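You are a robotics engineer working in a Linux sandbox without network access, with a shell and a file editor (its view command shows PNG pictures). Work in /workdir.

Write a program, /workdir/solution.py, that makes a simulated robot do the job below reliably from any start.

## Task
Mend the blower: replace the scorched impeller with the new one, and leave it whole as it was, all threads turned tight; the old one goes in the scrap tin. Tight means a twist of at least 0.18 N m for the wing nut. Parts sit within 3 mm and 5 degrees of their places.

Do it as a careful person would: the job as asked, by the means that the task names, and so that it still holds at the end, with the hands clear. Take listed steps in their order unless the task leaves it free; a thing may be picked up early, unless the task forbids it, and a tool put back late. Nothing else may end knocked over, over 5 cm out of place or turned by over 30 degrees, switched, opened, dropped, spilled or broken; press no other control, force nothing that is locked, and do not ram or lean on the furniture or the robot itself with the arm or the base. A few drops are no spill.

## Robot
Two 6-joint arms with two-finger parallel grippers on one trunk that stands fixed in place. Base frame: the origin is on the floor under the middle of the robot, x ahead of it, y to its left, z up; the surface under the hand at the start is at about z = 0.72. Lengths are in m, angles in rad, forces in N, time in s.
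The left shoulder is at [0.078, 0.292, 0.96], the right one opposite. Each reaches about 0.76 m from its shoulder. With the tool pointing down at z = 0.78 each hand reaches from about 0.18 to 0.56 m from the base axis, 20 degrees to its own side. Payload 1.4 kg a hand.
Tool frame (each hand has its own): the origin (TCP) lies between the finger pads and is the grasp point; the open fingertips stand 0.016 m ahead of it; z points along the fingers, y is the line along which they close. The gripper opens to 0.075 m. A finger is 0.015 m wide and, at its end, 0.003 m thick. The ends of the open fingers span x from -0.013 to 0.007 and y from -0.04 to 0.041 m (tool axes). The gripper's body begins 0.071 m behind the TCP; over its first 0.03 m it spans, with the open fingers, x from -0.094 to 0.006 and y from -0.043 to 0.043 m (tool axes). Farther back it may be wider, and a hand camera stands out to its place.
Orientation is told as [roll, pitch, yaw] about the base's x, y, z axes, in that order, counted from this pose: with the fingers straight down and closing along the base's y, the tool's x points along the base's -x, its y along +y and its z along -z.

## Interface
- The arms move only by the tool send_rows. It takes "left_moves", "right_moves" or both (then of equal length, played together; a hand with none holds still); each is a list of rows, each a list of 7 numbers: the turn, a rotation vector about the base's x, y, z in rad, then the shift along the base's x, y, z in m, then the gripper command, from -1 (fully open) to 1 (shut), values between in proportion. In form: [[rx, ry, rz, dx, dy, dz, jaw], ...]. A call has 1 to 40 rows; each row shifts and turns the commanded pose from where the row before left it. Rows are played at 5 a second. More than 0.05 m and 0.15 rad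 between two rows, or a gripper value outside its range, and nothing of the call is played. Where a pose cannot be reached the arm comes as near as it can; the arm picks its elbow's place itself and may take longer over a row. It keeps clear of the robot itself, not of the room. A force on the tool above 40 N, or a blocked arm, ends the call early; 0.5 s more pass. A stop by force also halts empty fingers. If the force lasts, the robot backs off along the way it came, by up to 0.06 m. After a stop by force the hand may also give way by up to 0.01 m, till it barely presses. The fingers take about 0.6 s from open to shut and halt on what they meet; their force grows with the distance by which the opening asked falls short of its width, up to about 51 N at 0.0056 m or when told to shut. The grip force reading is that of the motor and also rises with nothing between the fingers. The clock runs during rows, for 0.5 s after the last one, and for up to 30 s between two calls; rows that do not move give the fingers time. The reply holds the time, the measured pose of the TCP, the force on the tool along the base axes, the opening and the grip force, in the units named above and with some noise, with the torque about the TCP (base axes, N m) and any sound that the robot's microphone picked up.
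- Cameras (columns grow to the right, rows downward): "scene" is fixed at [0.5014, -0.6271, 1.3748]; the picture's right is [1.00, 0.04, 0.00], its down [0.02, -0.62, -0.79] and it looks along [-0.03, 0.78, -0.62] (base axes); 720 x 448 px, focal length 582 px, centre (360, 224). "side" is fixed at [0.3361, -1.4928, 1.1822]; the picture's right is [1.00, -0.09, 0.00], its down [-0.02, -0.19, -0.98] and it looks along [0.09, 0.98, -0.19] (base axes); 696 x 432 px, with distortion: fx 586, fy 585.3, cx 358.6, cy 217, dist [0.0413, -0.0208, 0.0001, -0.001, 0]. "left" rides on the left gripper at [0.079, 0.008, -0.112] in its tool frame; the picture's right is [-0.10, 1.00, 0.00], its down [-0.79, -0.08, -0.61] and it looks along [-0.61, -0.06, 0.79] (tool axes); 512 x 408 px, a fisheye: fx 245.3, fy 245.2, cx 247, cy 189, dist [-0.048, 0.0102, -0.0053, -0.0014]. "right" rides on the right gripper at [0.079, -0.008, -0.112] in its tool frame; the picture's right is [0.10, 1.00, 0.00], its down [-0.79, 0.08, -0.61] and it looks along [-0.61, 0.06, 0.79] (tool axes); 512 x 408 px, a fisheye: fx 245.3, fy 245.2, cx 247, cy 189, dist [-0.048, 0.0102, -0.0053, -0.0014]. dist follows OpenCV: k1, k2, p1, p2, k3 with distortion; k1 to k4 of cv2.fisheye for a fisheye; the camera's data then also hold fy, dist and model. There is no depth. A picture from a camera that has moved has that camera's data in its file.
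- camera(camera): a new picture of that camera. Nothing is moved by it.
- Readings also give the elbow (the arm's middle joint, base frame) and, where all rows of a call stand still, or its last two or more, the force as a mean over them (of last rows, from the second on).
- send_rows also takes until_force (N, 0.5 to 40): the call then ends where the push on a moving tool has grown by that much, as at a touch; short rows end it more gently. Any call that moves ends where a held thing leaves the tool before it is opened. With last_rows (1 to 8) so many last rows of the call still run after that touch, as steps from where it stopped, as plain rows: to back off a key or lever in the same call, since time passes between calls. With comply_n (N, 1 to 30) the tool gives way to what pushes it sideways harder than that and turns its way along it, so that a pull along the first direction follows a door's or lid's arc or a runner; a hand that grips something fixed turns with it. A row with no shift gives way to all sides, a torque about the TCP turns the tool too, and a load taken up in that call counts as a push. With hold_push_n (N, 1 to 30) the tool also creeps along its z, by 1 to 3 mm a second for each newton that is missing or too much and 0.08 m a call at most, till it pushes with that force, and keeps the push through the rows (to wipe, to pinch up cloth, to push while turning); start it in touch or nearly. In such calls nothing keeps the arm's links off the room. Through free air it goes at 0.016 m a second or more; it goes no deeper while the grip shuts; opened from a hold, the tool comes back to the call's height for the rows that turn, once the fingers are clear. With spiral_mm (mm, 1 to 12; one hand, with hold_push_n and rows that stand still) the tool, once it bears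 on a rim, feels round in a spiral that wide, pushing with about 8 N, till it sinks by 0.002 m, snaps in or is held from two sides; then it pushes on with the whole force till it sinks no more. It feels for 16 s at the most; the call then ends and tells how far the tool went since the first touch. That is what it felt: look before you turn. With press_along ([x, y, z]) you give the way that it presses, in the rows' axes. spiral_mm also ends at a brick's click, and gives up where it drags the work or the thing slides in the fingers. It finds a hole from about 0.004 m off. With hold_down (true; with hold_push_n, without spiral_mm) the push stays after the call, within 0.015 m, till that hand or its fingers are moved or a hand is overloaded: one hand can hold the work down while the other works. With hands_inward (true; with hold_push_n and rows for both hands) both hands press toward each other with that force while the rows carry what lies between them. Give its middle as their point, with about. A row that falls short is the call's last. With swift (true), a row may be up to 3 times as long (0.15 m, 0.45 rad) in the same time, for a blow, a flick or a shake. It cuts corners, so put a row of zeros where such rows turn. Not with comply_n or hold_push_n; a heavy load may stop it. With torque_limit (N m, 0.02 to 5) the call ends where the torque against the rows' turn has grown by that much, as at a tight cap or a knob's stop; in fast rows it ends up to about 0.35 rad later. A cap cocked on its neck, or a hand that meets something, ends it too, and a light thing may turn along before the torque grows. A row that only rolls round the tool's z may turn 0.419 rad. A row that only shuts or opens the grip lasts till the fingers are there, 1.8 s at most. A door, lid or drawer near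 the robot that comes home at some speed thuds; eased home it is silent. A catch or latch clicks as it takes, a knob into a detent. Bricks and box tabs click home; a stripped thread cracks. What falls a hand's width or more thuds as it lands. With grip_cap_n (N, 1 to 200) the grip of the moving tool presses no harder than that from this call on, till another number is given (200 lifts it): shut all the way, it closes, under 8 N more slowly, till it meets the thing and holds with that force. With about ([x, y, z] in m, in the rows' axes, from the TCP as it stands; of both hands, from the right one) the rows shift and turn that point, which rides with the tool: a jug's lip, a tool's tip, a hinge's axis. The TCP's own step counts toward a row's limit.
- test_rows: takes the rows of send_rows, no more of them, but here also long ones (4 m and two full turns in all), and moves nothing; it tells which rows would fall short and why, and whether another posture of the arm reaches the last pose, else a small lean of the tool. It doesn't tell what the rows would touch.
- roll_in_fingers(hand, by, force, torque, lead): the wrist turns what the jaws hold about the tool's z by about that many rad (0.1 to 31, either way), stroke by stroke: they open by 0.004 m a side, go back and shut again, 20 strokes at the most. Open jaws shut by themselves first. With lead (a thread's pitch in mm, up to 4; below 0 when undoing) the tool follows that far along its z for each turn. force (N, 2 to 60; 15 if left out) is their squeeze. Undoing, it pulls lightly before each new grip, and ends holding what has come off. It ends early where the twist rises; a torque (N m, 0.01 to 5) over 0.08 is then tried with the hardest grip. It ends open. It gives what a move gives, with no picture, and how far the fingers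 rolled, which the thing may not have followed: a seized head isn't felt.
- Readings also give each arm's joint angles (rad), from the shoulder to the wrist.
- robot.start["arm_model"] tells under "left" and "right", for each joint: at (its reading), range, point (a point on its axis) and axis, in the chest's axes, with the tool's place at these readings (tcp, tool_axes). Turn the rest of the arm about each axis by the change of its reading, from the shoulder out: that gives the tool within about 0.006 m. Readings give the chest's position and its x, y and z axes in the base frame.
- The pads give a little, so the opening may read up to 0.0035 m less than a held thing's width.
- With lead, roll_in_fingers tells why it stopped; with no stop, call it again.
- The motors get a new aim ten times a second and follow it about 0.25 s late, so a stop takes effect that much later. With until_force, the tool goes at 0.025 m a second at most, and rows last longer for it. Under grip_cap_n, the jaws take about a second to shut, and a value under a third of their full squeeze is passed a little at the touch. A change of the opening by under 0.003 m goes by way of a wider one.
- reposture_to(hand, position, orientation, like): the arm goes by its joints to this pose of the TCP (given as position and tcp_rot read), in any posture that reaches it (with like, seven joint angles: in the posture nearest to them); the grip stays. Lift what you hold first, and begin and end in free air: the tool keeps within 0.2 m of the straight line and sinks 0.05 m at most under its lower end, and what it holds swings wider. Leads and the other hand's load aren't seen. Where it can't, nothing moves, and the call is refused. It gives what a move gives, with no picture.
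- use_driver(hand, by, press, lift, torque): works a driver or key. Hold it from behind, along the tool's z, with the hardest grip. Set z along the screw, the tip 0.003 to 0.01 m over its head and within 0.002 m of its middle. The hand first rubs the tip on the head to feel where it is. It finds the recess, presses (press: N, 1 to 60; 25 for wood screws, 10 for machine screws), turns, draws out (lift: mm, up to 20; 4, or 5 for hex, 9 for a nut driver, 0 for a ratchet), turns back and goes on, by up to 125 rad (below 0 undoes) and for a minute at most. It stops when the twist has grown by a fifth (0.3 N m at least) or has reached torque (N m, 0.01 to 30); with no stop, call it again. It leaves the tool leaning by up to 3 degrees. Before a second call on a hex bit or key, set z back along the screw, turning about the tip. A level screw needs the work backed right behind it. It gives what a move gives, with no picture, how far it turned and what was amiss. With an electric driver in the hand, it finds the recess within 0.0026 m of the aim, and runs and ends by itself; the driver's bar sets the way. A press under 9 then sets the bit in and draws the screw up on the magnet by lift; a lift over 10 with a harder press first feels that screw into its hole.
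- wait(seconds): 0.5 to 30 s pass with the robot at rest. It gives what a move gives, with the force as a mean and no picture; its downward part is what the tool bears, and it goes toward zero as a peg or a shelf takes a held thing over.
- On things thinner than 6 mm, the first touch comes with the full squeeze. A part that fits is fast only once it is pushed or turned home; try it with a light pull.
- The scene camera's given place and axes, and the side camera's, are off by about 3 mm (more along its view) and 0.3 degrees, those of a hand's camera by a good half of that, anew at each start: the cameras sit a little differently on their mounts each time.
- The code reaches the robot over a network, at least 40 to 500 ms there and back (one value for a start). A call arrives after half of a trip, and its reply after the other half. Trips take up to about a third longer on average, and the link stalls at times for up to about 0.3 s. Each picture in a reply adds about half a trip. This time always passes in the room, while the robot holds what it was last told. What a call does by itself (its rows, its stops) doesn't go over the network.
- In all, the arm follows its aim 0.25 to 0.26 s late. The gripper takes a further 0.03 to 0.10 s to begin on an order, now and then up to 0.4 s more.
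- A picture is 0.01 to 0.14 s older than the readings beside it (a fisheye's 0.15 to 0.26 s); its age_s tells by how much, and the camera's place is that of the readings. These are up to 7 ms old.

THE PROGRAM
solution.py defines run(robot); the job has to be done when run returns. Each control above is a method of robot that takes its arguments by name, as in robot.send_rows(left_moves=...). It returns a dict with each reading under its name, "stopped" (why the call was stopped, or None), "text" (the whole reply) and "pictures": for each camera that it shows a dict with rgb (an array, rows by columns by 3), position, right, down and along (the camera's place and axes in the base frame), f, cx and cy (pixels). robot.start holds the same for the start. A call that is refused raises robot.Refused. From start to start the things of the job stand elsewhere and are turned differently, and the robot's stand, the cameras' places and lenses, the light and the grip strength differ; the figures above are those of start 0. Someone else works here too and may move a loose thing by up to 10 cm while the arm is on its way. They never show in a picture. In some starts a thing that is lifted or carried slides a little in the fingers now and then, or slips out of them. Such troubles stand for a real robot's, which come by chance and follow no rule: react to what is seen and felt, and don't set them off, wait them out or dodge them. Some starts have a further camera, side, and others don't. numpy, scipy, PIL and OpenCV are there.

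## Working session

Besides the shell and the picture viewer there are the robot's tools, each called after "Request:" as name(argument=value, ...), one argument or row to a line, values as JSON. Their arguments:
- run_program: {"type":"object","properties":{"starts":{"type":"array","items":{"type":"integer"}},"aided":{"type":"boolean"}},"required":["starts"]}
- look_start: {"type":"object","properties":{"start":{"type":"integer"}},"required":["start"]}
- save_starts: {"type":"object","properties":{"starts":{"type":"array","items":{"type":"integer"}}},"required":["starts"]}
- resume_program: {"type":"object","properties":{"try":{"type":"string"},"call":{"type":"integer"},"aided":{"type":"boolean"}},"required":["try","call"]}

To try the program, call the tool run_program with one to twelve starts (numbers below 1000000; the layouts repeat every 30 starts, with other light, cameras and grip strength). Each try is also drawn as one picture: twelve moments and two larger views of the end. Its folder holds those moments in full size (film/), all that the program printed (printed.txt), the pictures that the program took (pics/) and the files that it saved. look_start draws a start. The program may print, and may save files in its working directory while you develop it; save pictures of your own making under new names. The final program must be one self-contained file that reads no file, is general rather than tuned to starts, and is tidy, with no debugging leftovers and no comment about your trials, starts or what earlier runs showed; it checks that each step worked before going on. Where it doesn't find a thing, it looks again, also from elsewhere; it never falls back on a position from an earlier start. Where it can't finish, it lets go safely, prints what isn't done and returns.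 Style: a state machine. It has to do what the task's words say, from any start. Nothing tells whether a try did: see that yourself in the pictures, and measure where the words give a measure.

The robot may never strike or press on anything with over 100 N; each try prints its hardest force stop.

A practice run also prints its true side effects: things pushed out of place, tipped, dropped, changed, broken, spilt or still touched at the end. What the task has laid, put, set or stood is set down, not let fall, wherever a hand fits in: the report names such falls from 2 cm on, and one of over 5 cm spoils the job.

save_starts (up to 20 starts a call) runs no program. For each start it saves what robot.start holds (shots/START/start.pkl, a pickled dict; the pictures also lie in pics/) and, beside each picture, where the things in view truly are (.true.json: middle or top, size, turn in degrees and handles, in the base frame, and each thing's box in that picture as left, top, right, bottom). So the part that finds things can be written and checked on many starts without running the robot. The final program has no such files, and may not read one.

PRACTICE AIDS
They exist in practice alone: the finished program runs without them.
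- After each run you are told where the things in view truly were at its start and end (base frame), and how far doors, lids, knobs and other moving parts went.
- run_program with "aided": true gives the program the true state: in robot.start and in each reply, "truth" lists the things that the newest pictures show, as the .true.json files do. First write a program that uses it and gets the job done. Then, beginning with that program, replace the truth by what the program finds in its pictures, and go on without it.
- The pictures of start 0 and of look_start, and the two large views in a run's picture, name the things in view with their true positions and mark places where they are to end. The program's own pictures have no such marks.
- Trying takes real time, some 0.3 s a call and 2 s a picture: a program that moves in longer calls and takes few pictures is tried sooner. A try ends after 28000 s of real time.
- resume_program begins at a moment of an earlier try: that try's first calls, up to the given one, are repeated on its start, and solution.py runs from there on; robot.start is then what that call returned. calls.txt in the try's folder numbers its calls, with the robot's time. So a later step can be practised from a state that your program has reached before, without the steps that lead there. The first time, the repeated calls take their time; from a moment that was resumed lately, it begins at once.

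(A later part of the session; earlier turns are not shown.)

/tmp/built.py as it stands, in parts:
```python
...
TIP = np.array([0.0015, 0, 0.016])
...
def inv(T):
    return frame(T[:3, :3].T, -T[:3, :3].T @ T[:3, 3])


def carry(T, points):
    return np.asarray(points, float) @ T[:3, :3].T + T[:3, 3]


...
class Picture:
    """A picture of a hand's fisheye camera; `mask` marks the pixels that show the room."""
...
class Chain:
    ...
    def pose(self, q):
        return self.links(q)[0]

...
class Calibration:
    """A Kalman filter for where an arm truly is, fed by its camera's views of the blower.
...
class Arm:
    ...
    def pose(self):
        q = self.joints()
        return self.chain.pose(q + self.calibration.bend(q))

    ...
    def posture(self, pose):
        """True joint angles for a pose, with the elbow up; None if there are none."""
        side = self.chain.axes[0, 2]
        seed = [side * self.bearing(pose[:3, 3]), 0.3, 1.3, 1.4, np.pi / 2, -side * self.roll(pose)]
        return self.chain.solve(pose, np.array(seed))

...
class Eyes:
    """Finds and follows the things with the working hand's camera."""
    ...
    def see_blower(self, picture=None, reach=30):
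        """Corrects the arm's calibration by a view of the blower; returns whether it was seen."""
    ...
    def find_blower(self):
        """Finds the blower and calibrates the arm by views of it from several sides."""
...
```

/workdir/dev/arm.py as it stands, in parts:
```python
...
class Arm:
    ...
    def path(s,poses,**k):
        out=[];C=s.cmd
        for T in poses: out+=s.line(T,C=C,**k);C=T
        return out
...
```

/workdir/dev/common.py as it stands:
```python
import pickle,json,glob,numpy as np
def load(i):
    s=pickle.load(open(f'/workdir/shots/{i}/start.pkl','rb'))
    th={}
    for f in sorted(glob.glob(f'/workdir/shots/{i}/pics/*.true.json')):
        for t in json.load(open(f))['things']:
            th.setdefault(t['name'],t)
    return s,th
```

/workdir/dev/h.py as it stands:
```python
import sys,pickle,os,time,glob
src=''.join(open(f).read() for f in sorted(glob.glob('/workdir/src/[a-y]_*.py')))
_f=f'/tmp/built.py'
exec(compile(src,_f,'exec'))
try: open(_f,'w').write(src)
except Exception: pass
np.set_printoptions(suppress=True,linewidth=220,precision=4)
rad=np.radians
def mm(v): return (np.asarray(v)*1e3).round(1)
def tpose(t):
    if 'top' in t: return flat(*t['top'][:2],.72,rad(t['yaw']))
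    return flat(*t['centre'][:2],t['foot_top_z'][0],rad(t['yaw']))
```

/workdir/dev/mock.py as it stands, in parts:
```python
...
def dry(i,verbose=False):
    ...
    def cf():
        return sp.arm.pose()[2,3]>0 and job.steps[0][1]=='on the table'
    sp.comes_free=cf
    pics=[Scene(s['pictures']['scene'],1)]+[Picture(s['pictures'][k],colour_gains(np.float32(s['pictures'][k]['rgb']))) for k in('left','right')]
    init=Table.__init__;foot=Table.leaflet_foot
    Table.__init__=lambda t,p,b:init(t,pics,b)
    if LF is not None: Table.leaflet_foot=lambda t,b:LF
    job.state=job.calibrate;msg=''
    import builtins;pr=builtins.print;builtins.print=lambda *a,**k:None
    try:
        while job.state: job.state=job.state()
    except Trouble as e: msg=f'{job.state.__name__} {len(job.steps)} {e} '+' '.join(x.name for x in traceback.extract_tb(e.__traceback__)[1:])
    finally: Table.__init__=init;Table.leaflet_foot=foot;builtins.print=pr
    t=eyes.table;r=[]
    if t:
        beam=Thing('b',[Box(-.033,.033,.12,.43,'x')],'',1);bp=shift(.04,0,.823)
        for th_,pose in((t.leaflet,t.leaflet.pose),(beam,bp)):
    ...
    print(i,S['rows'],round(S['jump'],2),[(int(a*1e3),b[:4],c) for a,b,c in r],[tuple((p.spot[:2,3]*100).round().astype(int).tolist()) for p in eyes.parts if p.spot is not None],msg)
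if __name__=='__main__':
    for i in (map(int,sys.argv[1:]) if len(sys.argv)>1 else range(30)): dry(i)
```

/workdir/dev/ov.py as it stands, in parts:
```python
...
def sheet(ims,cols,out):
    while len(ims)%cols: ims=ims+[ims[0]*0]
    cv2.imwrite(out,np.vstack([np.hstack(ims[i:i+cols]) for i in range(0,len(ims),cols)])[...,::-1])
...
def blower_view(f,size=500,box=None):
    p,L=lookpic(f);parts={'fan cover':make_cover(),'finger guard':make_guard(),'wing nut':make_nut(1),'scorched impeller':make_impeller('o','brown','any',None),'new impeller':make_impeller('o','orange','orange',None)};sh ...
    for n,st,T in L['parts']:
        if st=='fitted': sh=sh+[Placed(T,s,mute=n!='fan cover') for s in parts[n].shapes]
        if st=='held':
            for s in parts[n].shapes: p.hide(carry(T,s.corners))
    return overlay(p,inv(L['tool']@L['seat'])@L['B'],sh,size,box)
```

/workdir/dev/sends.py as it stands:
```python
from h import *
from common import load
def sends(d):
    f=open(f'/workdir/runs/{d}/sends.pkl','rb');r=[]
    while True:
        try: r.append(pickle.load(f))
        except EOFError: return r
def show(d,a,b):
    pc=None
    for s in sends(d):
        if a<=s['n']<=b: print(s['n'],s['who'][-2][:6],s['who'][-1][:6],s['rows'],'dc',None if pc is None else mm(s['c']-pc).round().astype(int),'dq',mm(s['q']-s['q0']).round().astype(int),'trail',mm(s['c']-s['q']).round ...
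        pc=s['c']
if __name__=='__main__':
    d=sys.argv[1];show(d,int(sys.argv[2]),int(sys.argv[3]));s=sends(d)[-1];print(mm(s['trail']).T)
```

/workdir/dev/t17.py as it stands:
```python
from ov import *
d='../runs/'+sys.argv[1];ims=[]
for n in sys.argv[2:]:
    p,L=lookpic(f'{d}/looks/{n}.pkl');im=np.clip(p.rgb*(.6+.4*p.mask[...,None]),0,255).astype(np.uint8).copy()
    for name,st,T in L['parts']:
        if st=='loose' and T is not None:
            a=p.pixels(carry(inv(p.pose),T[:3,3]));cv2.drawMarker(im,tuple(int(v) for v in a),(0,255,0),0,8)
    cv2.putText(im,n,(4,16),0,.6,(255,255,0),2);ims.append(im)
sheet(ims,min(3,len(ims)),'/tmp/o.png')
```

```bash
cd /workdir/dev; python t17.py 023_start52 53 55 67 124 126 128; python sends.py 023_start52 52 75
```

```text
52 go follow 14 dc [   98   309    62  -608  -135 -1338] dq [   94   289    60  -603  -128 -1330] trail [ 3 11  3 -4 -3 -3] miss [-0.3 -0.  -0.2] Fz 1.5
54 go follow 4 dc [-11  74  49 -91  14 -10] dq [ -2  74  48 -89  12  -9] trail [-6 12  4 -6 -1 -4] miss [-0.3 -0.1  0.4] Fz 0.7
56 go follow 5 dc [ -3  29  31 -64  -8  -1] dq [ -2  25  20 -46  -2   0] trail [ -7  16  15 -23  -7  -5] miss [-0.9 -1.4  4.2] Fz 3.8
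58 go follow 5 dc [ -1   6   7 -17   0   0] dq [  0  -5  11 -11  -1   0] trail [ -8  27  11 -29  -6  -6] miss [-2.2 -1.4  7.3] Fz 8.4
59 grip settle 2 dc [ -4  12   1 -12   0   0] dq [-4  0  1 -2 -8 -3] trail [ -9  38  12 -39   2  -2] miss [-1.9 -1.2  7.1] Fz 8.8
60 grip settle 2 dc [ -2  11   4 -16   8   0] dq [-3  0  2 -3 -5  1] trail [ -8  50  15 -52  16  -3] miss [-1.6 -0.9  6.8] Fz 12.3
61 grip settle 2 dc [ 10  12   4 -14   9   0] dq [ 4 -1  2 -1  0 -2] trail [ -1  62  16 -65  25  -1] miss [-2.7 -2.2  6.7] Fz 15.0
62 grip settle 2 dc [ -4  12   2 -13   9   0] dq [-2  1 -1  0  2  1] trail [ -3  73  19 -78  32  -2] miss [-1.8 -1.1  6.7] Fz 15.7
63 shut follow 1 dc [0 0 0 0 0 0] dq [  1   2  -1 -13   4   3] trail [ -3  72  20 -65  28  -5] miss [ 1.3 -2.3  6.6] Fz 15.3
64 grip follow 2 dc [  0 -60 -16  60 -23   0] dq [-1 -3  0 -1 11 -3] trail [-2 15  4 -5 -6 -2] miss [1.6 1.9 1.2] Fz 2.2
65 grip follow 2 dc [  6 -35 -22  23 -10   7] dq [  1   0 -10  16  -6   2] trail [  2 -21  -7   2 -10   4] miss [ 0.6  0.7 -0.8] Fz -1.6
66 swing follow 3 dc [  0  38  24 -29   0   0] dq [  0   1  10 -16  -1   0] trail [  2  16   8 -11 -10   3] miss [0.8 0.4 2.5] Fz 3.4
68 go follow 5 dc [2 9 0 3 2 1] dq [ 1 -2  4 -4  2  1] trail [  4  28   4  -4 -10   3] miss [2.8 0.3 6.3] Fz 5.8
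69 grip settle 2 dc [ 2 12  0  0 -4  0] dq [ 0  4 -6  7 -2 -2] trail [  5  36  10 -10 -12   5] miss [2.8 0.2 6.2] Fz 8.1
70 grip settle 2 dc [ 2 10  4 -4 -3  0] dq [ 0  0  1 -1  0  0] trail [  7  46  13 -14 -15   5] miss [2.6 0.1 6.1] Fz 9.6
71 grip settle 2 dc [ 2 10  4 -4 -3  0] dq [ 0  0  1 -1  0  0] trail [  8  57  17 -18 -18   5] miss [2.5 0.1 6. ] Fz 10.6
72 grip settle 2 dc [ 2 10  3 -4 -3  0] dq [0 0 0 0 0 0] trail [ 10  68  20 -21 -21   5] miss [2.3 0.1 6.1] Fz 13.4
73 shut follow 1 dc [0 0 0 0 0 0] dq [ 4  2 -1 -4 -9  1] trail [  6  66  20 -18 -12   4] miss [ 1.8 -3.2  5.6] Fz 14.6
74 grip follow 2 dc [ -3 -54 -16  12   6  -1] dq [-1 -3 -1 -3 12  0] trail [  3  15   5  -2 -18   2] miss [2.4 1.5 1.4] Fz 2.1
75 grip follow 2 dc [  0 -35 -22  23   0   0] dq [  3  -8  -1  11 -12   1] trail [  0 -12 -15  10  -6   2] miss [-0.1 -0.8  0.6] Fz -0.8
[[-3.8  1.7 -2.3 -0.  -0.6 -2.7]
 [ 2.3 17.4 10.   7.4  8.4  5.8]]
```

View /tmp/o.png

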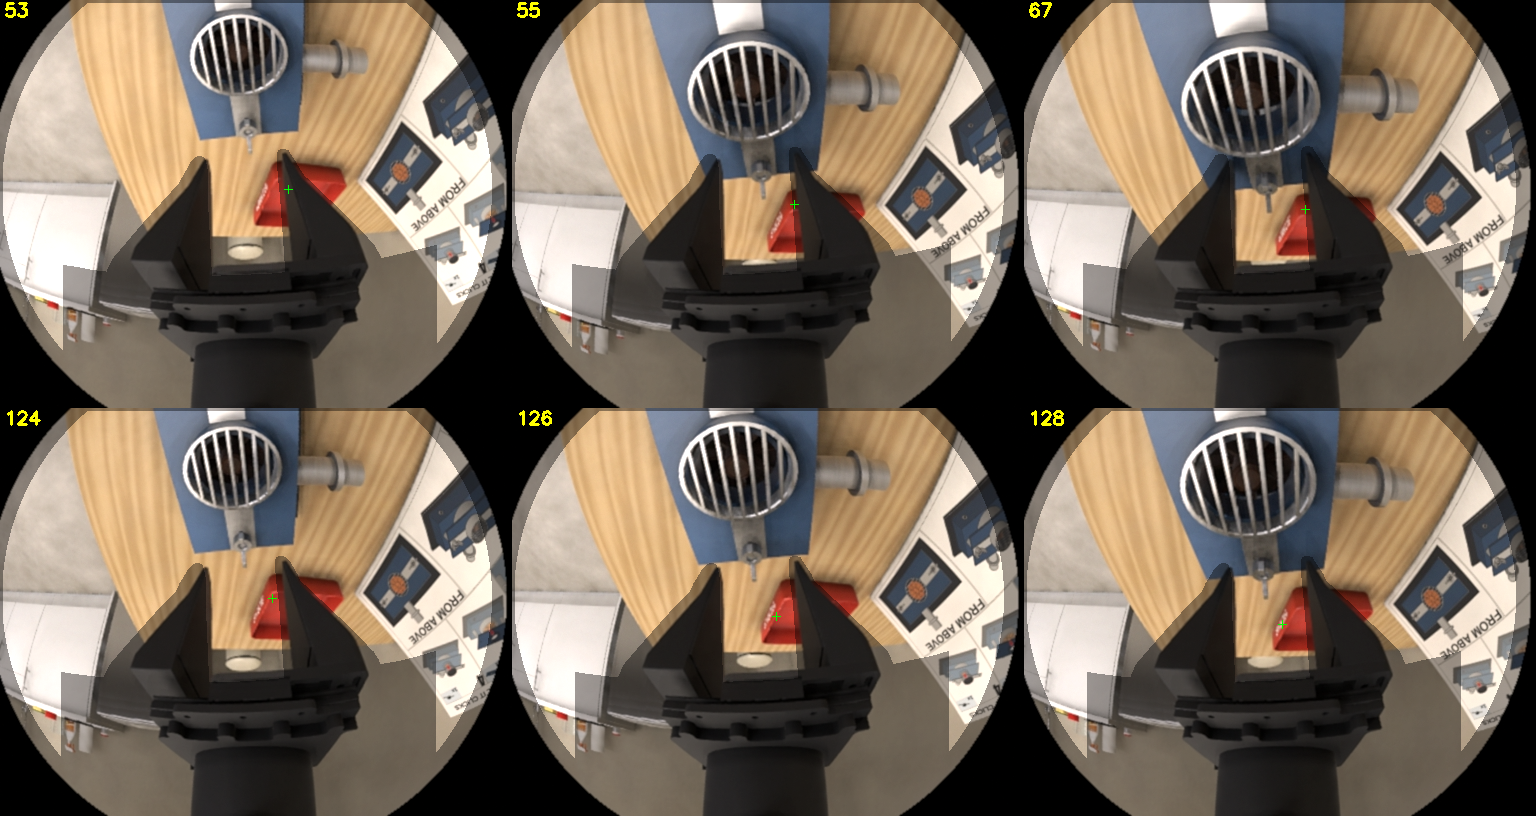

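```bash
cd /workdir/dev; cat ov.py; cat w.py; head -20 ../runs/023_start52/out.txt
```

```text
from h import *
def overlay(p,T,shapes,z=3,box=None,cols=None):
    """p picture, T pose of shapes in camera axes"""
    f=EdgeFit(p,shapes);pts,at,nr,cs=f.edges(T)
    if box is None:
        c=(at.min(0)+at.max(0))/2;h=max(40,(at.max(0)-at.min(0)).max()/2+12);box=(c[0]-h,c[1]-h,2*h)
    x0,y0,s=box;k=z/s
    M=np.array([[k,0,(-x0+.5)*k-.5],[0,k,(-y0+.5)*k-.5]]);im=cv2.warpAffine(np.clip(p.rgb*(.6+.4*p.mask[...,None]),0,255).astype(np.uint8),M,(z,z),flags=cv2.INTER_CUBIC)
    for a in at: cv2.circle(im,tuple(int(v) for v in np.round(M@[*a,1])),1,(0,255,0),-1)
    return im
def sheet(ims,cols,out):
    while len(ims)%cols: ims=ims+[ims[0]*0]
    cv2.imwrite(out,np.vstack([np.hstack(ims[i:i+cols]) for i in range(0,len(ims),cols)])[...,::-1])
def plane(p,T,z,reach,size):
    g=level_grid([0,0,z],reach,2*reach/(size-1));rgb,seen=p.from_above(carry(T,g.reshape(-1,3)).reshape(g.shape));return np.clip(rgb,0,255).astype(np.uint8)[::-1,::-1].copy()
def lookpic(f):
    L=pickle.load(open(f,'rb'));p=Picture(dict(L['meta'],rgb=cv2.imdecode(L['png'],1)),L['gains']);p.hide_gripper(L['seat'],L['width']);p.pose=L['pose'];return p,L
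def looks(d,lo=0,hi=1e9): return [n for n in sorted(int(os.path.basename(f)[:-4]) for f in glob.glob(d+'/looks/*.pkl')) if lo<=n<=hi]
def blower_view(f,size=500,box=None):
    p,L=lookpic(f);parts={'fan cover':make_cover(),'finger guard':make_guard(),'wing nut':make_nut(1),'scorched impeller':make_impeller('o','brown','any',None),'new impeller':make_impeller('o','orange','orange',None)};sh=make_blower().shapes
    for n,st,T in L['parts']:
        if st=='fitted': sh=sh+[Placed(T,s,mute=n!='fan cover') for s in parts[n].shapes]
        if st=='held':
            for s in parts[n].shapes: p.hide(carry(T,s.corners))
    return overlay(p,inv(L['tool']@L['seat'])@L['B'],sh,size,box)
# dev wrapper: logging, checkpoints, resume
from h import *
import h,traceback,functools
G={'n':0,'truth':[],'job':None}
def out(*a): print(f"[{G['n']} {G['job'].link.readings['time_s']:.0f}]",*a)
def tr(name): return [t for t in G['truth'] if t['name']==name]
NAMES={'fan cover':'blue fan cover','new impeller':'impeller'}
def wrapm(cls,name,after):
    f=getattr(cls,name)
    @functools.wraps(f)
    def g(self,*a,**k):
        r=f(self,*a,**k)
        try: after(self,r,*a,**k)
        except Exception: traceback.print_exc(file=sys.stdout)
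        return r
    setattr(cls,name,g)
def called(link,r,name,**k):
    G['n']+=1
    if 'truth' in r and name=='camera': G['truth']=r['truth']
    x=[l for l in r['text'].split('\n') if l.strip() and not l.startswith(('left_','right_','chest','time','left joints','right joints'))]
    if name!='camera' and (x or r['stopped']): out('   >',[y[:110] for y in x] or r['stopped'],'M',r['left_moment'],'w',r['left_width'])
    if 'grip_cap_n' in k: out('   grip',r['left_width'],r['left_grip_force'],'miss',mm(G['job'].arm.miss()),'tipB',tipB())
    if name=='camera':
        p=r['pictures']['left'];G['last']=({a:b for a,b in p.items() if a!='rgb'},np.asarray(p['rgb']))
def tipB():
    j=G['job']
    return mm(carry(inv(j.arm.calibration.blower)@j.arm.pose(),TIP))
def trueB():
    if 'B' not in G:
        t=tr('blue fan cover')
        if not t: return None
        G['B']=flat(*t[0]['centre'][:2],.72,rad(t[0]['yaw']))
    j=G['job'];B=G['B']
    return B if np.cos(heading(B)-heading(j.arm.calibration.blower))>0 else B@flat(0,0,0,np.pi)
def versus(part):
    j=G['job'];B=trueB();ts=tr(NAMES.get(part.name,part.name))
    if B is None or not ts or part.pose is None: return ''
    E=inv(j.arm.calibration.blower)@j.eyes.where(part);Ts=[(inv(B)@tpose(t),t) for t in ts];T,t=min(Ts,key=lambda x:apart(x[0],E))
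    return f"true {mm(T[:3,3])} yaw {np.degrees(heading(T)):.0f} tilt {t.get('tilt')} err {mm((E-T)[:3,3])} {np.degrees(wrap(heading(E)-heading(T),part.period)):.0f}deg slant {np.degrees(slant(E)):.1f}"
def looked(e,p):
    part=e.held();meta,rgb=G['last'];d=os.path.join('looks');os.makedirs(d,exist_ok=True)
    pickle.dump(dict(meta=meta,png=cv2.imencode('.png',rgb)[1],gains=e.arm.link.gains,pose=p.pose,tool=e.arm.pose(),seat=e.calibration.seat,width=e.arm.read('width'),B=e.calibration.blower,truth=G['truth'],parts=[(x.name,x.state,x.pose) for x in e.parts+[e.tin]]),open(f"{d}/{G['n']}.pkl",'wb'))
    if part: L=e.calibration.seat@part.pose;out('   held',part.name,'grip pt',mm(carry(L,part.grip.height*UP)),'ytilt',np.degrees(L[1,2]).round(1),versus(part))
wrapm(Link,'call',called);wrapm(Eyes,'look',looked)
wrapm(Eyes,'find',lambda e,r,t:out('   find',t.name,t.state,mm(r),versus(t)))
wrapm(Arm,'descend',lambda a,r,*x:out('   met',None if r is None else mm(r),'miss',mm(a.miss()),'F',a.read('contact_force')))
wrapm(Spanner,'comes_free',lambda s,r:out('   free',r))
wrapm(Spanner,'turn',lambda s,r,nut,angle,*a,**k:out('   turn',round(np.degrees(angle)),r,'z',mm(nut.pose[2,3]) if nut.state=='fitted' else '','Mz',s.arm.read('moment')[2],'miss',mm(s.arm.miss()),'w',s.arm.read('width'),'trim',mm(s.trim)))
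wrapm(Eyes,'survey',lambda e,r:[out('   spot',p.name,mm(p.spot[:2,3]),round(np.degrees(heading(p.spot)))) for p in e.parts if p.spot is not None])
_obs=Calibration.observe
def observe(c,fitter,reach):
    j=G['job'];t0=tipB();f=fitter.fit
    def spy(e,sp,*a,**k):
        fitter.res=f(e,sp,*a,**k);r=log6(inv(e)@fitter.res.pose);fitter.chi=r@np.linalg.solve(sp,r);return fitter.res
    fitter.fit=spy;ok=_obs(c,fitter,reach);d=tipB()-t0
    if not ok or abs(d).max()>2 or fitter.chi>25: out('   see',ok,int(fitter.res.good),fitter.res.seen,'chi',round(fitter.chi),'tip',tipB(),'corr',d.round(1))
    return ok
Calibration.observe=observe
_feel=Calibration.feel
def feel(c,*a): t0=tipB();_feel(c,*a);out('   feel corr',(tipB()-t0).round(1),'seat',mm(c.state[c.SEAT]))
Calibration.feel=feel
Link.__getstate__=lambda s:{k:v for k,v in s.__dict__.items() if k!='robot'}
def play(robot,resume=None,until=None,prepare=None):
    sys.stdout=open('out.txt','w',1)
    if resume:
        job,g=pickle.load(open(resume,'rb'));G.update(g);job.link.robot=robot
        if 'left_position' in robot.start: job.link.readings=robot.start
    else: job=Job(robot)
    G['job']=job
    if prepare: prepare(job)
    try:
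        while job.state:
            s=job.state.__name__;out(s.upper(),*((job.steps[0][0].name,job.steps[0][1]) if job.steps else ()),len(job.steps))
            os.makedirs('ck',exist_ok=True);pickle.dump((job,{k:v for k,v in G.items() if k in('n','B','truth')}),open(f"ck/{G['n']}.pkl",'wb'))
            if until and until(job): break
            job.advance()
    except Exception: traceback.print_exc(file=sys.stdout)
    out('END cpu',round(time.process_time()))
_send=Arm.send
def send(a,rows,**o):
    q0=a.joints();c=a.commanded.copy();goal=a.goal.copy();way=a.way.copy();tr_=a.friction.state[6:].reshape(2,6).T.copy()
    try: return _send(a,rows,**o)
    finally:
        if a.hand=='left':
            with open('sends.pkl','ab') as f: pickle.dump(dict(n=G['n'],who=[x.name for x in traceback.extract_stack()[-5:-1]],rows=len(rows),q0=q0,c=c,q=a.joints(),goal=goal,pose=a.pose(),way=way,trail=tr_,F=a.read('contact_force'),M=a.read('moment'),w=a.read('width'),g=a.read('grip_force')),f)
Arm.send=send
[0 0] MAKE_ROOM wing nut on the table 10
[1 3] CALIBRATE wing nut on the table 10
[15 29]    see True 148 295 chi 17 tip [  7.6  11.2 183.6] corr [-11.7   9.  -16.6]
[17 32]    see True 135 232 chi 21 tip [ 23.3  11.1 163.2] corr [3.8 9.2 3.1]
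[19 36]    see False 48 231 chi 16 tip [ 19.3   2.6 129. ] corr [0. 0. 0.]
[21 42]    see False 75 230 chi 4 tip [ 17.3   2.2 130.2] corr [0. 0. 0.]
[23 47]    see True 143 284 chi 50 tip [ 17.3   4.8 134.1] corr [-2.3  1.6 14.1]
[26 52]    see True 105 234 chi 12 tip [ 51.4  25.9 106.8] corr [-3.9 -3.4  2.7]
[32 62]    met -5.9 miss [0.9 0.8 5.1] F [-1.5, -0.1, 7.8]
[33 62]    see False 63 216 chi 1 tip [52.7 29.  68.2] corr [0. 0. 0.]
[33 62]    feel corr [ 1.6 -0.2  6.5] seat [ 2.   0.2  0.1 -0.  -2.4  7.4]
[34 64] SURVEY wing nut on the table 10
[36 68]    see True 149 444 chi 21 tip [109.6   4.7 271.3] corr [-2.2  0.  -6.2]
[40 74]    see True 124 359 chi 13 tip [131.5 -71.9 274.4] corr [-1.8  4.2 -1.3]
[48 88]    see False 111 389 chi 17 tip [ 20.2   2.6 241.9] corr [0. 0. 0.]
[50 95]    see True 128 384 chi 21 tip [ 24.3   7.8 243.2] corr [5.1 5.7 1.7]
[50 95]    spot fan cover [310. 540.] -46
[50 95]    spot finger guard [290. 700.] -30
[50 95]    spot wing nut [400. -50.] -23
[50 95]    spot wing nut [430. -20.] -18
```

```bash
cd /workdir/dev; cat > /tmp/a.py <<'E'
from ov import *
d='../runs/023_start52/looks/'
sheet([blower_view(d+f'{n}.pkl',500) for n in (15,17,19,21,23,26,28,33,55)],3,'/tmp/o.png')
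E
PYTHONPATH=. python /tmp/a.py; cat h.py
```

```text
import sys,pickle,os,time,glob
src=''.join(open(f).read() for f in sorted(glob.glob('/workdir/src/[a-y]_*.py')))
_f=f'/tmp/built.py'
exec(compile(src,_f,'exec'))
try: open(_f,'w').write(src)
except Exception: pass
np.set_printoptions(suppress=True,linewidth=220,precision=4)
rad=np.radians
def mm(v): return (np.asarray(v)*1e3).round(1)
def tpose(t):
    if 'top' in t: return flat(*t['top'][:2],.72,rad(t['yaw']))
    return flat(*t['centre'][:2],t['foot_top_z'][0],rad(t['yaw']))Traceback (most recent call last):
  File "/tmp/a.py", line 1, in <module>
    from ov import *
  File "/workdir/dev/ov.py", line 1, in <module>
    from h import *
  File "/workdir/dev/h.py", line 4, in <module>
    exec(compile(src,_f,'exec'))
    ~~~~^^^^^^^^^^^^^^^^^^^^^^^^
  File "/tmp/built.py", line 5, in <module>
    import cv2
ModuleNotFoundError: No module named 'cv2'
```

View /tmp/o.png

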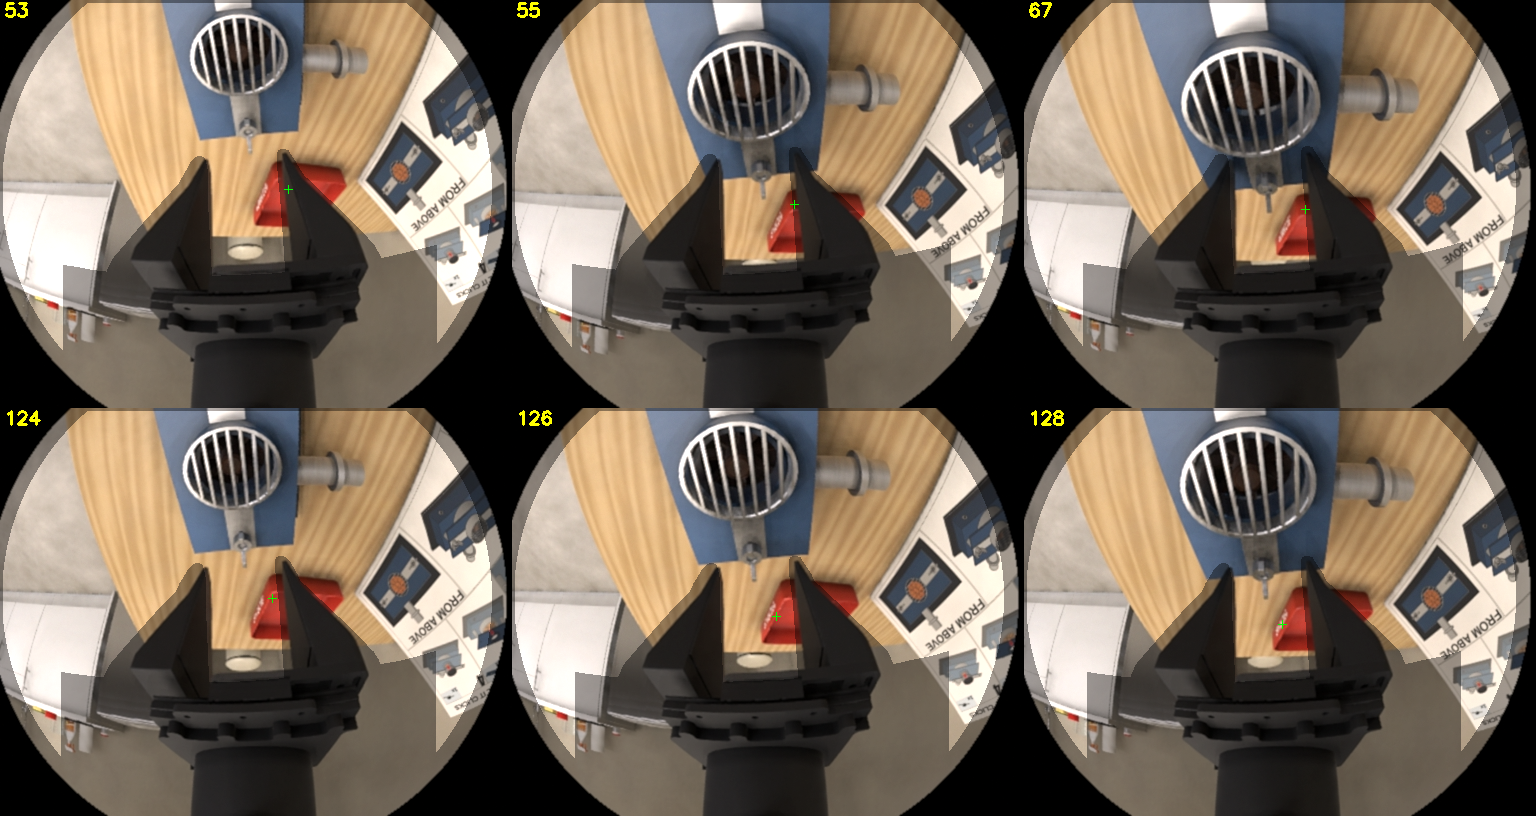

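```bash
cd /workdir/dev; cp /tmp/a.py a1.py; python a1.py
```

```text
(no output)
```

View /tmp/o.png

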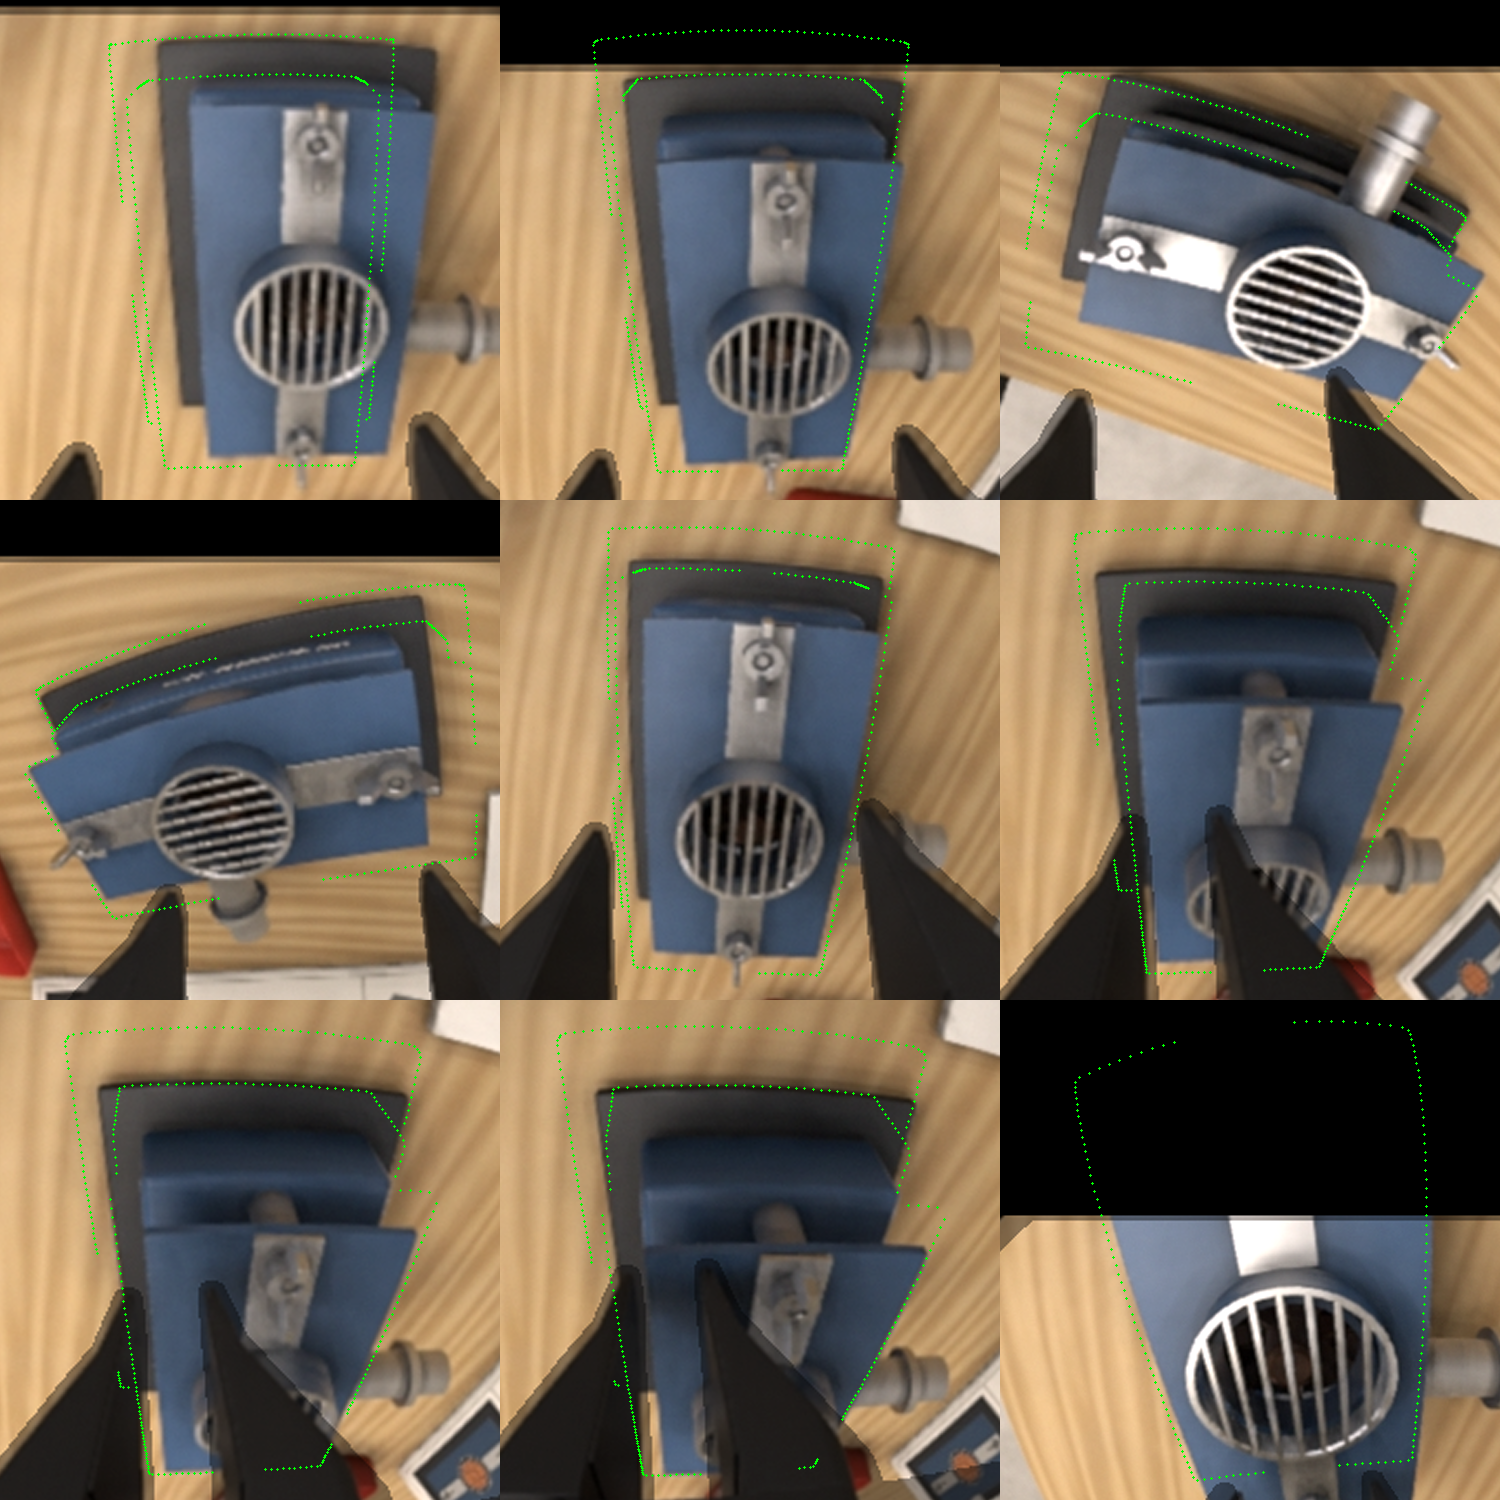

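```bash
cd /workdir/dev; nproc; grep -h "feel corr" ../runs/02[23]_*/out.txt | awk '{$1=$2="";print}' | cut -c1-100; grep -h -B2 "feel corr" ../runs/02[23]_*/out.txt | grep met | awk '{print $4}' | tr '\n' ' '; ls ../runs | tr '\n' ' '
```

```text
2
  feel corr [0.1 0. 0.1] seat [-0.4 1. 0.3 0.6 -0.8 -3. ]
  feel corr [ 0. -0.1 -0.4] seat [-0.4 0.7 -0.5 0.8 0.5 -0.6]
  feel corr [0.1 0. 0.9] seat [-0.8 0.4 0.7 -0.2 -1.8 -2.1]
  feel corr [-0.2 0.1 -1.3] seat [-1.1 1.8 3.1 -1.7 1.6 1. ]
  feel corr [0.2 0. 0.8] seat [-3.5 -0.1 0.6 -0.1 -0.3 2.1]
  feel corr [-0.2 0. -1.1] seat [-2. 1.8 2.4 -0.5 -0.5 -2.7]
  feel corr [ 0. -0.1 -0.5] seat [-1.2 -0.4 0.2 -0.7 -0.1 -3.4]
  feel corr [ 0.1 -0.1 1.1] seat [ 0.6 -0.5 -2. 1.1 -1.5 -1.8]
  feel corr [ 0. 0. -0.1] seat [-1.8 -0.6 0.6 -1.5 0.2 -2.3]
  feel corr [-0.2 0. -1.1] seat [-2.5 2.6 2.4 0.3 1. 0.5]
  feel corr [-0.2 0. -0.8] seat [-2.4 0.5 1.8 -1.9 0.7 -0.7]
  feel corr [ 0. -0.1 -0.9] seat [ 0.3 0.4 -0.8 1.2 1.2 -0.6]
  feel corr [0.2 0. 0.9] seat [ 0.7 2.7 3.3 -0.1 -1.6 -0.2]
  feel corr [-0.5 0. -2.5] seat [-2.6 0.5 1.6 -1.4 2.5 -2.3]
  feel corr [-0.2 0. -1.8] seat [-1.8 2.1 2.5 -0.8 0.9 -2.3]
  feel corr [ 0.1 -0.1 0.4] seat [-1. 2.7 2.2 0.4 0.3 2. ]
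  feel corr [-0.6 0. -3.2] seat [-4.1 2.3 2.5 -1.3 1.4 -5.9]
  feel corr [-0.2 -0.1 -1.2] seat [-0.9 -0. 0.6 -0.1 0.1 -4.7]
  feel corr [-0.2 0. -1.1] seat [-0.5 0.3 2.3 -0.9 -0.2 -5.7]
  feel corr [-0.2 0. -1.4] seat [-0.3 1.6 2.9 -0.6 1.8 0.7]
  feel corr [-0.3 0. -1.6] seat [-3. -0.7 -0.4 -0. 1. -3.7]
  feel corr [-0.1 0.1 -0.5] seat [-0.8 0.1 -0.7 0.5 0.2 -2.8]
  feel corr [ 1.6 -0.2 6.5] seat [ 2. 0.2 0.1 -0. -2.4 7.4]
  feel corr [ 0. -0.1 -0.7] seat [-0.9 0.2 -0.8 0.9 1. -1.8]
0.7 1.4 0.2 2.0 -0.6 1.5 1.2 -0.2 1.1 1.6 1.9 1.4 -0.3 3.5 2.6 0.3 4.0 2.2 1.7 2.4 2.5 1.2 -5.9 1.5 003_start0 004_start0 005_start0 005_start6 006_start3 006_start6 007_start0 008_start0 009_start0 009_start8 010_start8 011_start8 012_start1 012_start8 013_start8 014_start8 015_start8 016_start8 017_start0 017_start1 017_start10 017_start11 017_start2 017_start3 017_start4 017_start5 017_start6 017_start7 017_start8 017_start9 018_start0 018_start6 018_start8 019_start3 019_start6 019_start8 020_start12 020_start13 020_start14 020_start15 020_start16 020_start17 020_start18 020_start19 020_start20 020_start21 021_start13 021_start14 021_start16 021_start21 021_start22 021_start23 021_start24 021_start25 021_start26 021_start27 021_start28 021_start29 022_start30 022_start31 022_start32 022_start33 022_start34 022_start35 022_start36 022_start37 022_start38 022_start39 022_start40 022_start41 023_start42 023_start43 023_start44 023_start45 023_start46 023_start47 023_start48 023_start49 023_start50 023_start51 023_start52 023_start53 
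```

```bash
cd /workdir/dev; cat > cal.py <<'E'
# offline replay of the calibration views; usage: cal.py noise repeats [runs...]
from h import *
import h,copyreg
class U(pickle.Unpickler):
    def find_class(s,m,n):
        if m in('h','w','__main__','builtins') and hasattr(h,n) and n[0].isupper(): return getattr(h,n)
        try: return super().find_class(m,n)
        except Exception: return type(n,(),{})
def looks(d,lo=0,hi=1e9): return [n for n in sorted(int(os.path.basename(f)[:-4]) for f in glob.glob(d+'/looks/*.pkl')) if lo<=n<=hi]
class FArm(Arm):
    def __init__(s,d,delta):
        job,_=U(open(d+'/ck/1.pkl','rb')).load();a=job.arm
        s.chain,s.base,s.hand=a.chain,a.base,'left';s.calibration=Calibration(a.chain,a.calibration.mount);s.link=s;s.d=d
        s.ns=looks(d,0,70);s.i=-1;s.delta=delta;s.q=a.chain.zero
    def picture(s,cam):
        s.i+=1;L=s.L=pickle.load(open(f'{s.d}/looks/{s.ns[s.i]}.pkl','rb'))
        p=Picture(dict(L['meta'],rgb=cv2.imdecode(L['png'],1)),L['gains'])
        s.q=s.posture(p.pose@inv(s.calibration.mount))+s.delta;return p
    def joints(s): return s.q
    def read(s,n): return s.L['width']
    def travel(s,*a): pass
    def nearest(s,p,*a): return p
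def replay(d,delta):
    arm=FArm(d,delta);e=Eyes(arm);log=[];ob=Calibration.observe
    def observe(c,fitter,reach,*aa,**kk):
        f=fitter.fit;res=[]
        def spy(*a,**k): res.append(f(*a,**k));return res[-1]
        fitter.fit=spy;ok=ob(c,fitter,reach,*aa,**kk);r=max(res,key=lambda r:r.good);log.append((arm.ns[arm.i],ok,r.good,r.seen,r.pose));return ok
    Calibration.observe=observe
    try:
        try: e.find_blower();ok=True
        except (Trouble,IndexError): ok=False
        if ok:
            for _ in range(3): e.see_blower()
    finally: Calibration.observe=ob
    return ok,log,e
if __name__=='__main__':
    noise,rep=float(sys.argv[1]),int(sys.argv[2]);rng=np.random.default_rng(1)
    for pat in sys.argv[3:]:
        for d in sorted(glob.glob(f'../runs/{pat}*')):
            for k in range(rep):
                t=time.process_time();ok,log,e=replay(d,rng.normal(0,1,6)*noise)
                print(d[8:],ok,' '.join(f"{g/s:.2f}{' ' if o else '!'}" for n,o,g,s,_ in log),mm(carry(inv(e.calibration.blower)@e.arm.pose(),TIP)),f'{time.process_time()-t:.1f}s',flush=True)
E
(python cal.py 0 1 020 021 > /tmp/c1.txt 2>&1 &  python cal.py 0 1 022 023 > /tmp/c2.txt 2>&1; wait); cat /tmp/c1.txt /tmp/c2.txt
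```

```text
020_start12 True 0.67  0.73  0.50  0.83  0.90  0.80  0.80  0.77  [54.8 29.6 76.4] 8.2s
020_start13 True 0.70  0.83  0.55  0.79  0.92  0.82  0.81  0.82  [ 54.7 -31.4  78.1] 6.4s
020_start14 True 0.59  0.83  0.53  0.76  0.86  0.81  0.82  0.72  [ 56.1 -29.4  77.8] 7.4s
020_start15 True 0.66  0.70  0.53  0.78  0.98  0.67  0.62  0.61  [ 55.6 -30.6  76.7] 7.6s
020_start16 True 0.81  0.76  0.49  0.83  0.68  0.83  0.83  0.82  [54.5 29.1 75.1] 6.5s
020_start17 True 0.65  0.78  0.61  0.80  0.87  0.75  0.72  0.67  [55.3 30.  77. ] 7.5s
020_start18 True 0.58  0.71  0.54  0.76  0.73  0.73  0.73  0.72  [ 54.3 -29.3  76.2] 7.9s
020_start19 True 0.81  0.79  0.57  0.80  0.84  0.84  0.83  0.80  [ 54.4 -30.5  75.6] 7.9s
020_start20 True 0.84  0.83  0.61  0.84  0.96  0.70  0.70  0.68  [55.4 29.9 76. ] 7.4s
020_start21 True 0.58  0.70  0.52  0.78  0.95  0.68  0.64  0.67  [ 55.2 -29.1  76.4] 8.4s
021_start13 True 0.81  0.81  0.57  0.80  0.90  0.81  0.81  0.81  [ 54.7 -31.2  78.1] 5.8s
021_start14 True 0.76  0.83  0.52  0.76  0.86  0.81  0.80  0.73  [ 56.3 -30.1  77.8] 7.3s
021_start16 True 0.59  0.77  0.49  0.82  0.75  0.82  0.84  0.81  [55.5 29.1 75.1] 6.5s
021_start21 True 0.75  0.71  0.53  0.78  0.96  0.68  0.64  0.67  [ 55.6 -29.   76.3] 8.4s
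021_start22 True 0.79  0.78  0.50  0.78  0.71  0.79  0.80  0.82  [54.5 29.4 75.9] 6.3s
021_start23 True 0.73  0.78  0.82  0.78  0.72  0.64  0.60  0.62  [55.3 30.7 76. ] 6.1s
021_start24 True 0.62  0.79  0.73  0.78  0.75  0.76  0.74  0.73  [56.4 29.3 74.6] 9.5s
021_start25 True 0.65  0.70  0.57  0.74  0.99  0.73  0.71  0.70  [ 54.5 -29.8  76.6] 7.0s
021_start26 True 0.74  0.69  0.69  0.82  0.88  0.71  0.68  0.70  [54.1 30.3 77.8] 5.8s
021_start27 True 0.79  0.73  0.61  0.93  0.74  0.72  0.68  0.67  [-55.2  31.1  77. ] 6.8s
021_start28 True 0.85  0.86  0.72  0.82  0.99  0.71  0.71  0.66  [54.9 29.4 74.9] 7.3s
021_start29 True 0.80  0.62  0.51  0.78  0.92  0.83  0.80  0.83  [54.8 30.5 76.2] 7.4s
022_start30 True 0.67  0.81  0.52  0.83  0.83  0.81  0.80  0.76  [57.2 30.8 75.1] 8.9s
022_start31 True 0.65  0.83  0.69  0.86  0.95  0.71  0.70  0.67  [55.5 28.3 75.6] 7.2s
022_start32 True 0.80  0.83  0.56  0.88  0.88  0.78  0.77  0.72  [55.4 30.2 74.2] 8.8s
022_start33 True 0.74  0.81  0.54  0.79  0.78  0.73  0.75  0.69  [ 55.7 -29.8  76.4] 7.6s
022_start34 True 0.81  0.56  0.48  0.79  0.93  0.85  0.86  0.84  [54.7 29.9 74.1] 7.8s
022_start35 True 0.72  0.67  0.46  0.77  0.92  0.90  0.89  0.86  [55.5 30.1 76.4] 7.4s
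022_start36 True 0.63  0.83  0.75  0.84  0.79  0.80  0.78  0.78  [55.7 28.7 75.8] 7.8s
022_start37 True 0.87  0.86  0.55  0.76  0.97  0.70  0.68  0.63  [ 56.  -30.5  74. ] 7.8s
022_start38 True 0.60  0.77  0.56  0.79  0.80  0.76  0.72  0.74  [55.  29.1 75.3] 7.4s
022_start39 True 0.74  0.75  0.49  0.83  0.86  0.78  0.85  0.86  [56.5 31.1 76.4] 8.3s
022_start40 True 0.84  0.88  0.50  0.78  0.92  0.72  0.69  0.70  [ 55.2 -29.6  75.7] 6.5s
022_start41 True 0.69  0.90  0.87  0.95  0.89  0.90  0.81  0.87  [56.9 29.5 75.9] 7.3s
023_start42 True 0.65  0.67  0.54  0.75  0.83  0.73  0.74  0.74  [55.6 30.1 74.1] 7.8s
023_start43 True 0.84  0.87  0.57  0.80  0.94  0.80  0.81  0.80  [ 55.1 -30.7  77.7] 5.6s
023_start44 True 0.77  0.84  0.54  0.76  0.85  0.78  0.78  0.77  [ 55.  -31.5  77. ] 6.4s
023_start45 True 0.76  0.63  0.57  0.79  0.86  0.58  0.56  0.57  [ 54.5 -29.5  74.9] 6.6s
023_start46 True 0.84  0.72  0.46  0.87  0.81  0.85  0.84  0.83  [54.2 29.9 78.4] 6.0s
023_start47 True 0.54  0.80  0.67  0.78  0.70  0.62  0.59  0.58  [54.4 29.1 76.3] 6.9s
023_start48 True 0.69  0.86  0.57  0.85  0.96  0.82  0.83  0.82  [ 55.1 -29.7  76.4] 7.0s
023_start49 True 0.83  0.89  0.58  0.82  0.91  0.80  0.80  0.84  [ 55.6 -29.4  76.7] 7.2s
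023_start50 True 0.81  0.82  0.56  0.78  0.80  0.68  0.70  0.67  [55.  28.8 76.8] 6.8s
023_start51 True 0.53  0.64  0.44  0.78  0.89  0.60  0.56  0.55  [ 55.6 -30.5  75.6] 7.3s
023_start52 True 0.78  0.83  0.53  0.83  0.80  0.77  0.80  0.78  [76.  37.9 76.3] 5.9s
023_start53 True 0.80  0.76  0.81  0.85  0.78  0.68  0.67  0.69  [54.3 28.7 76. ] 5.9s
```

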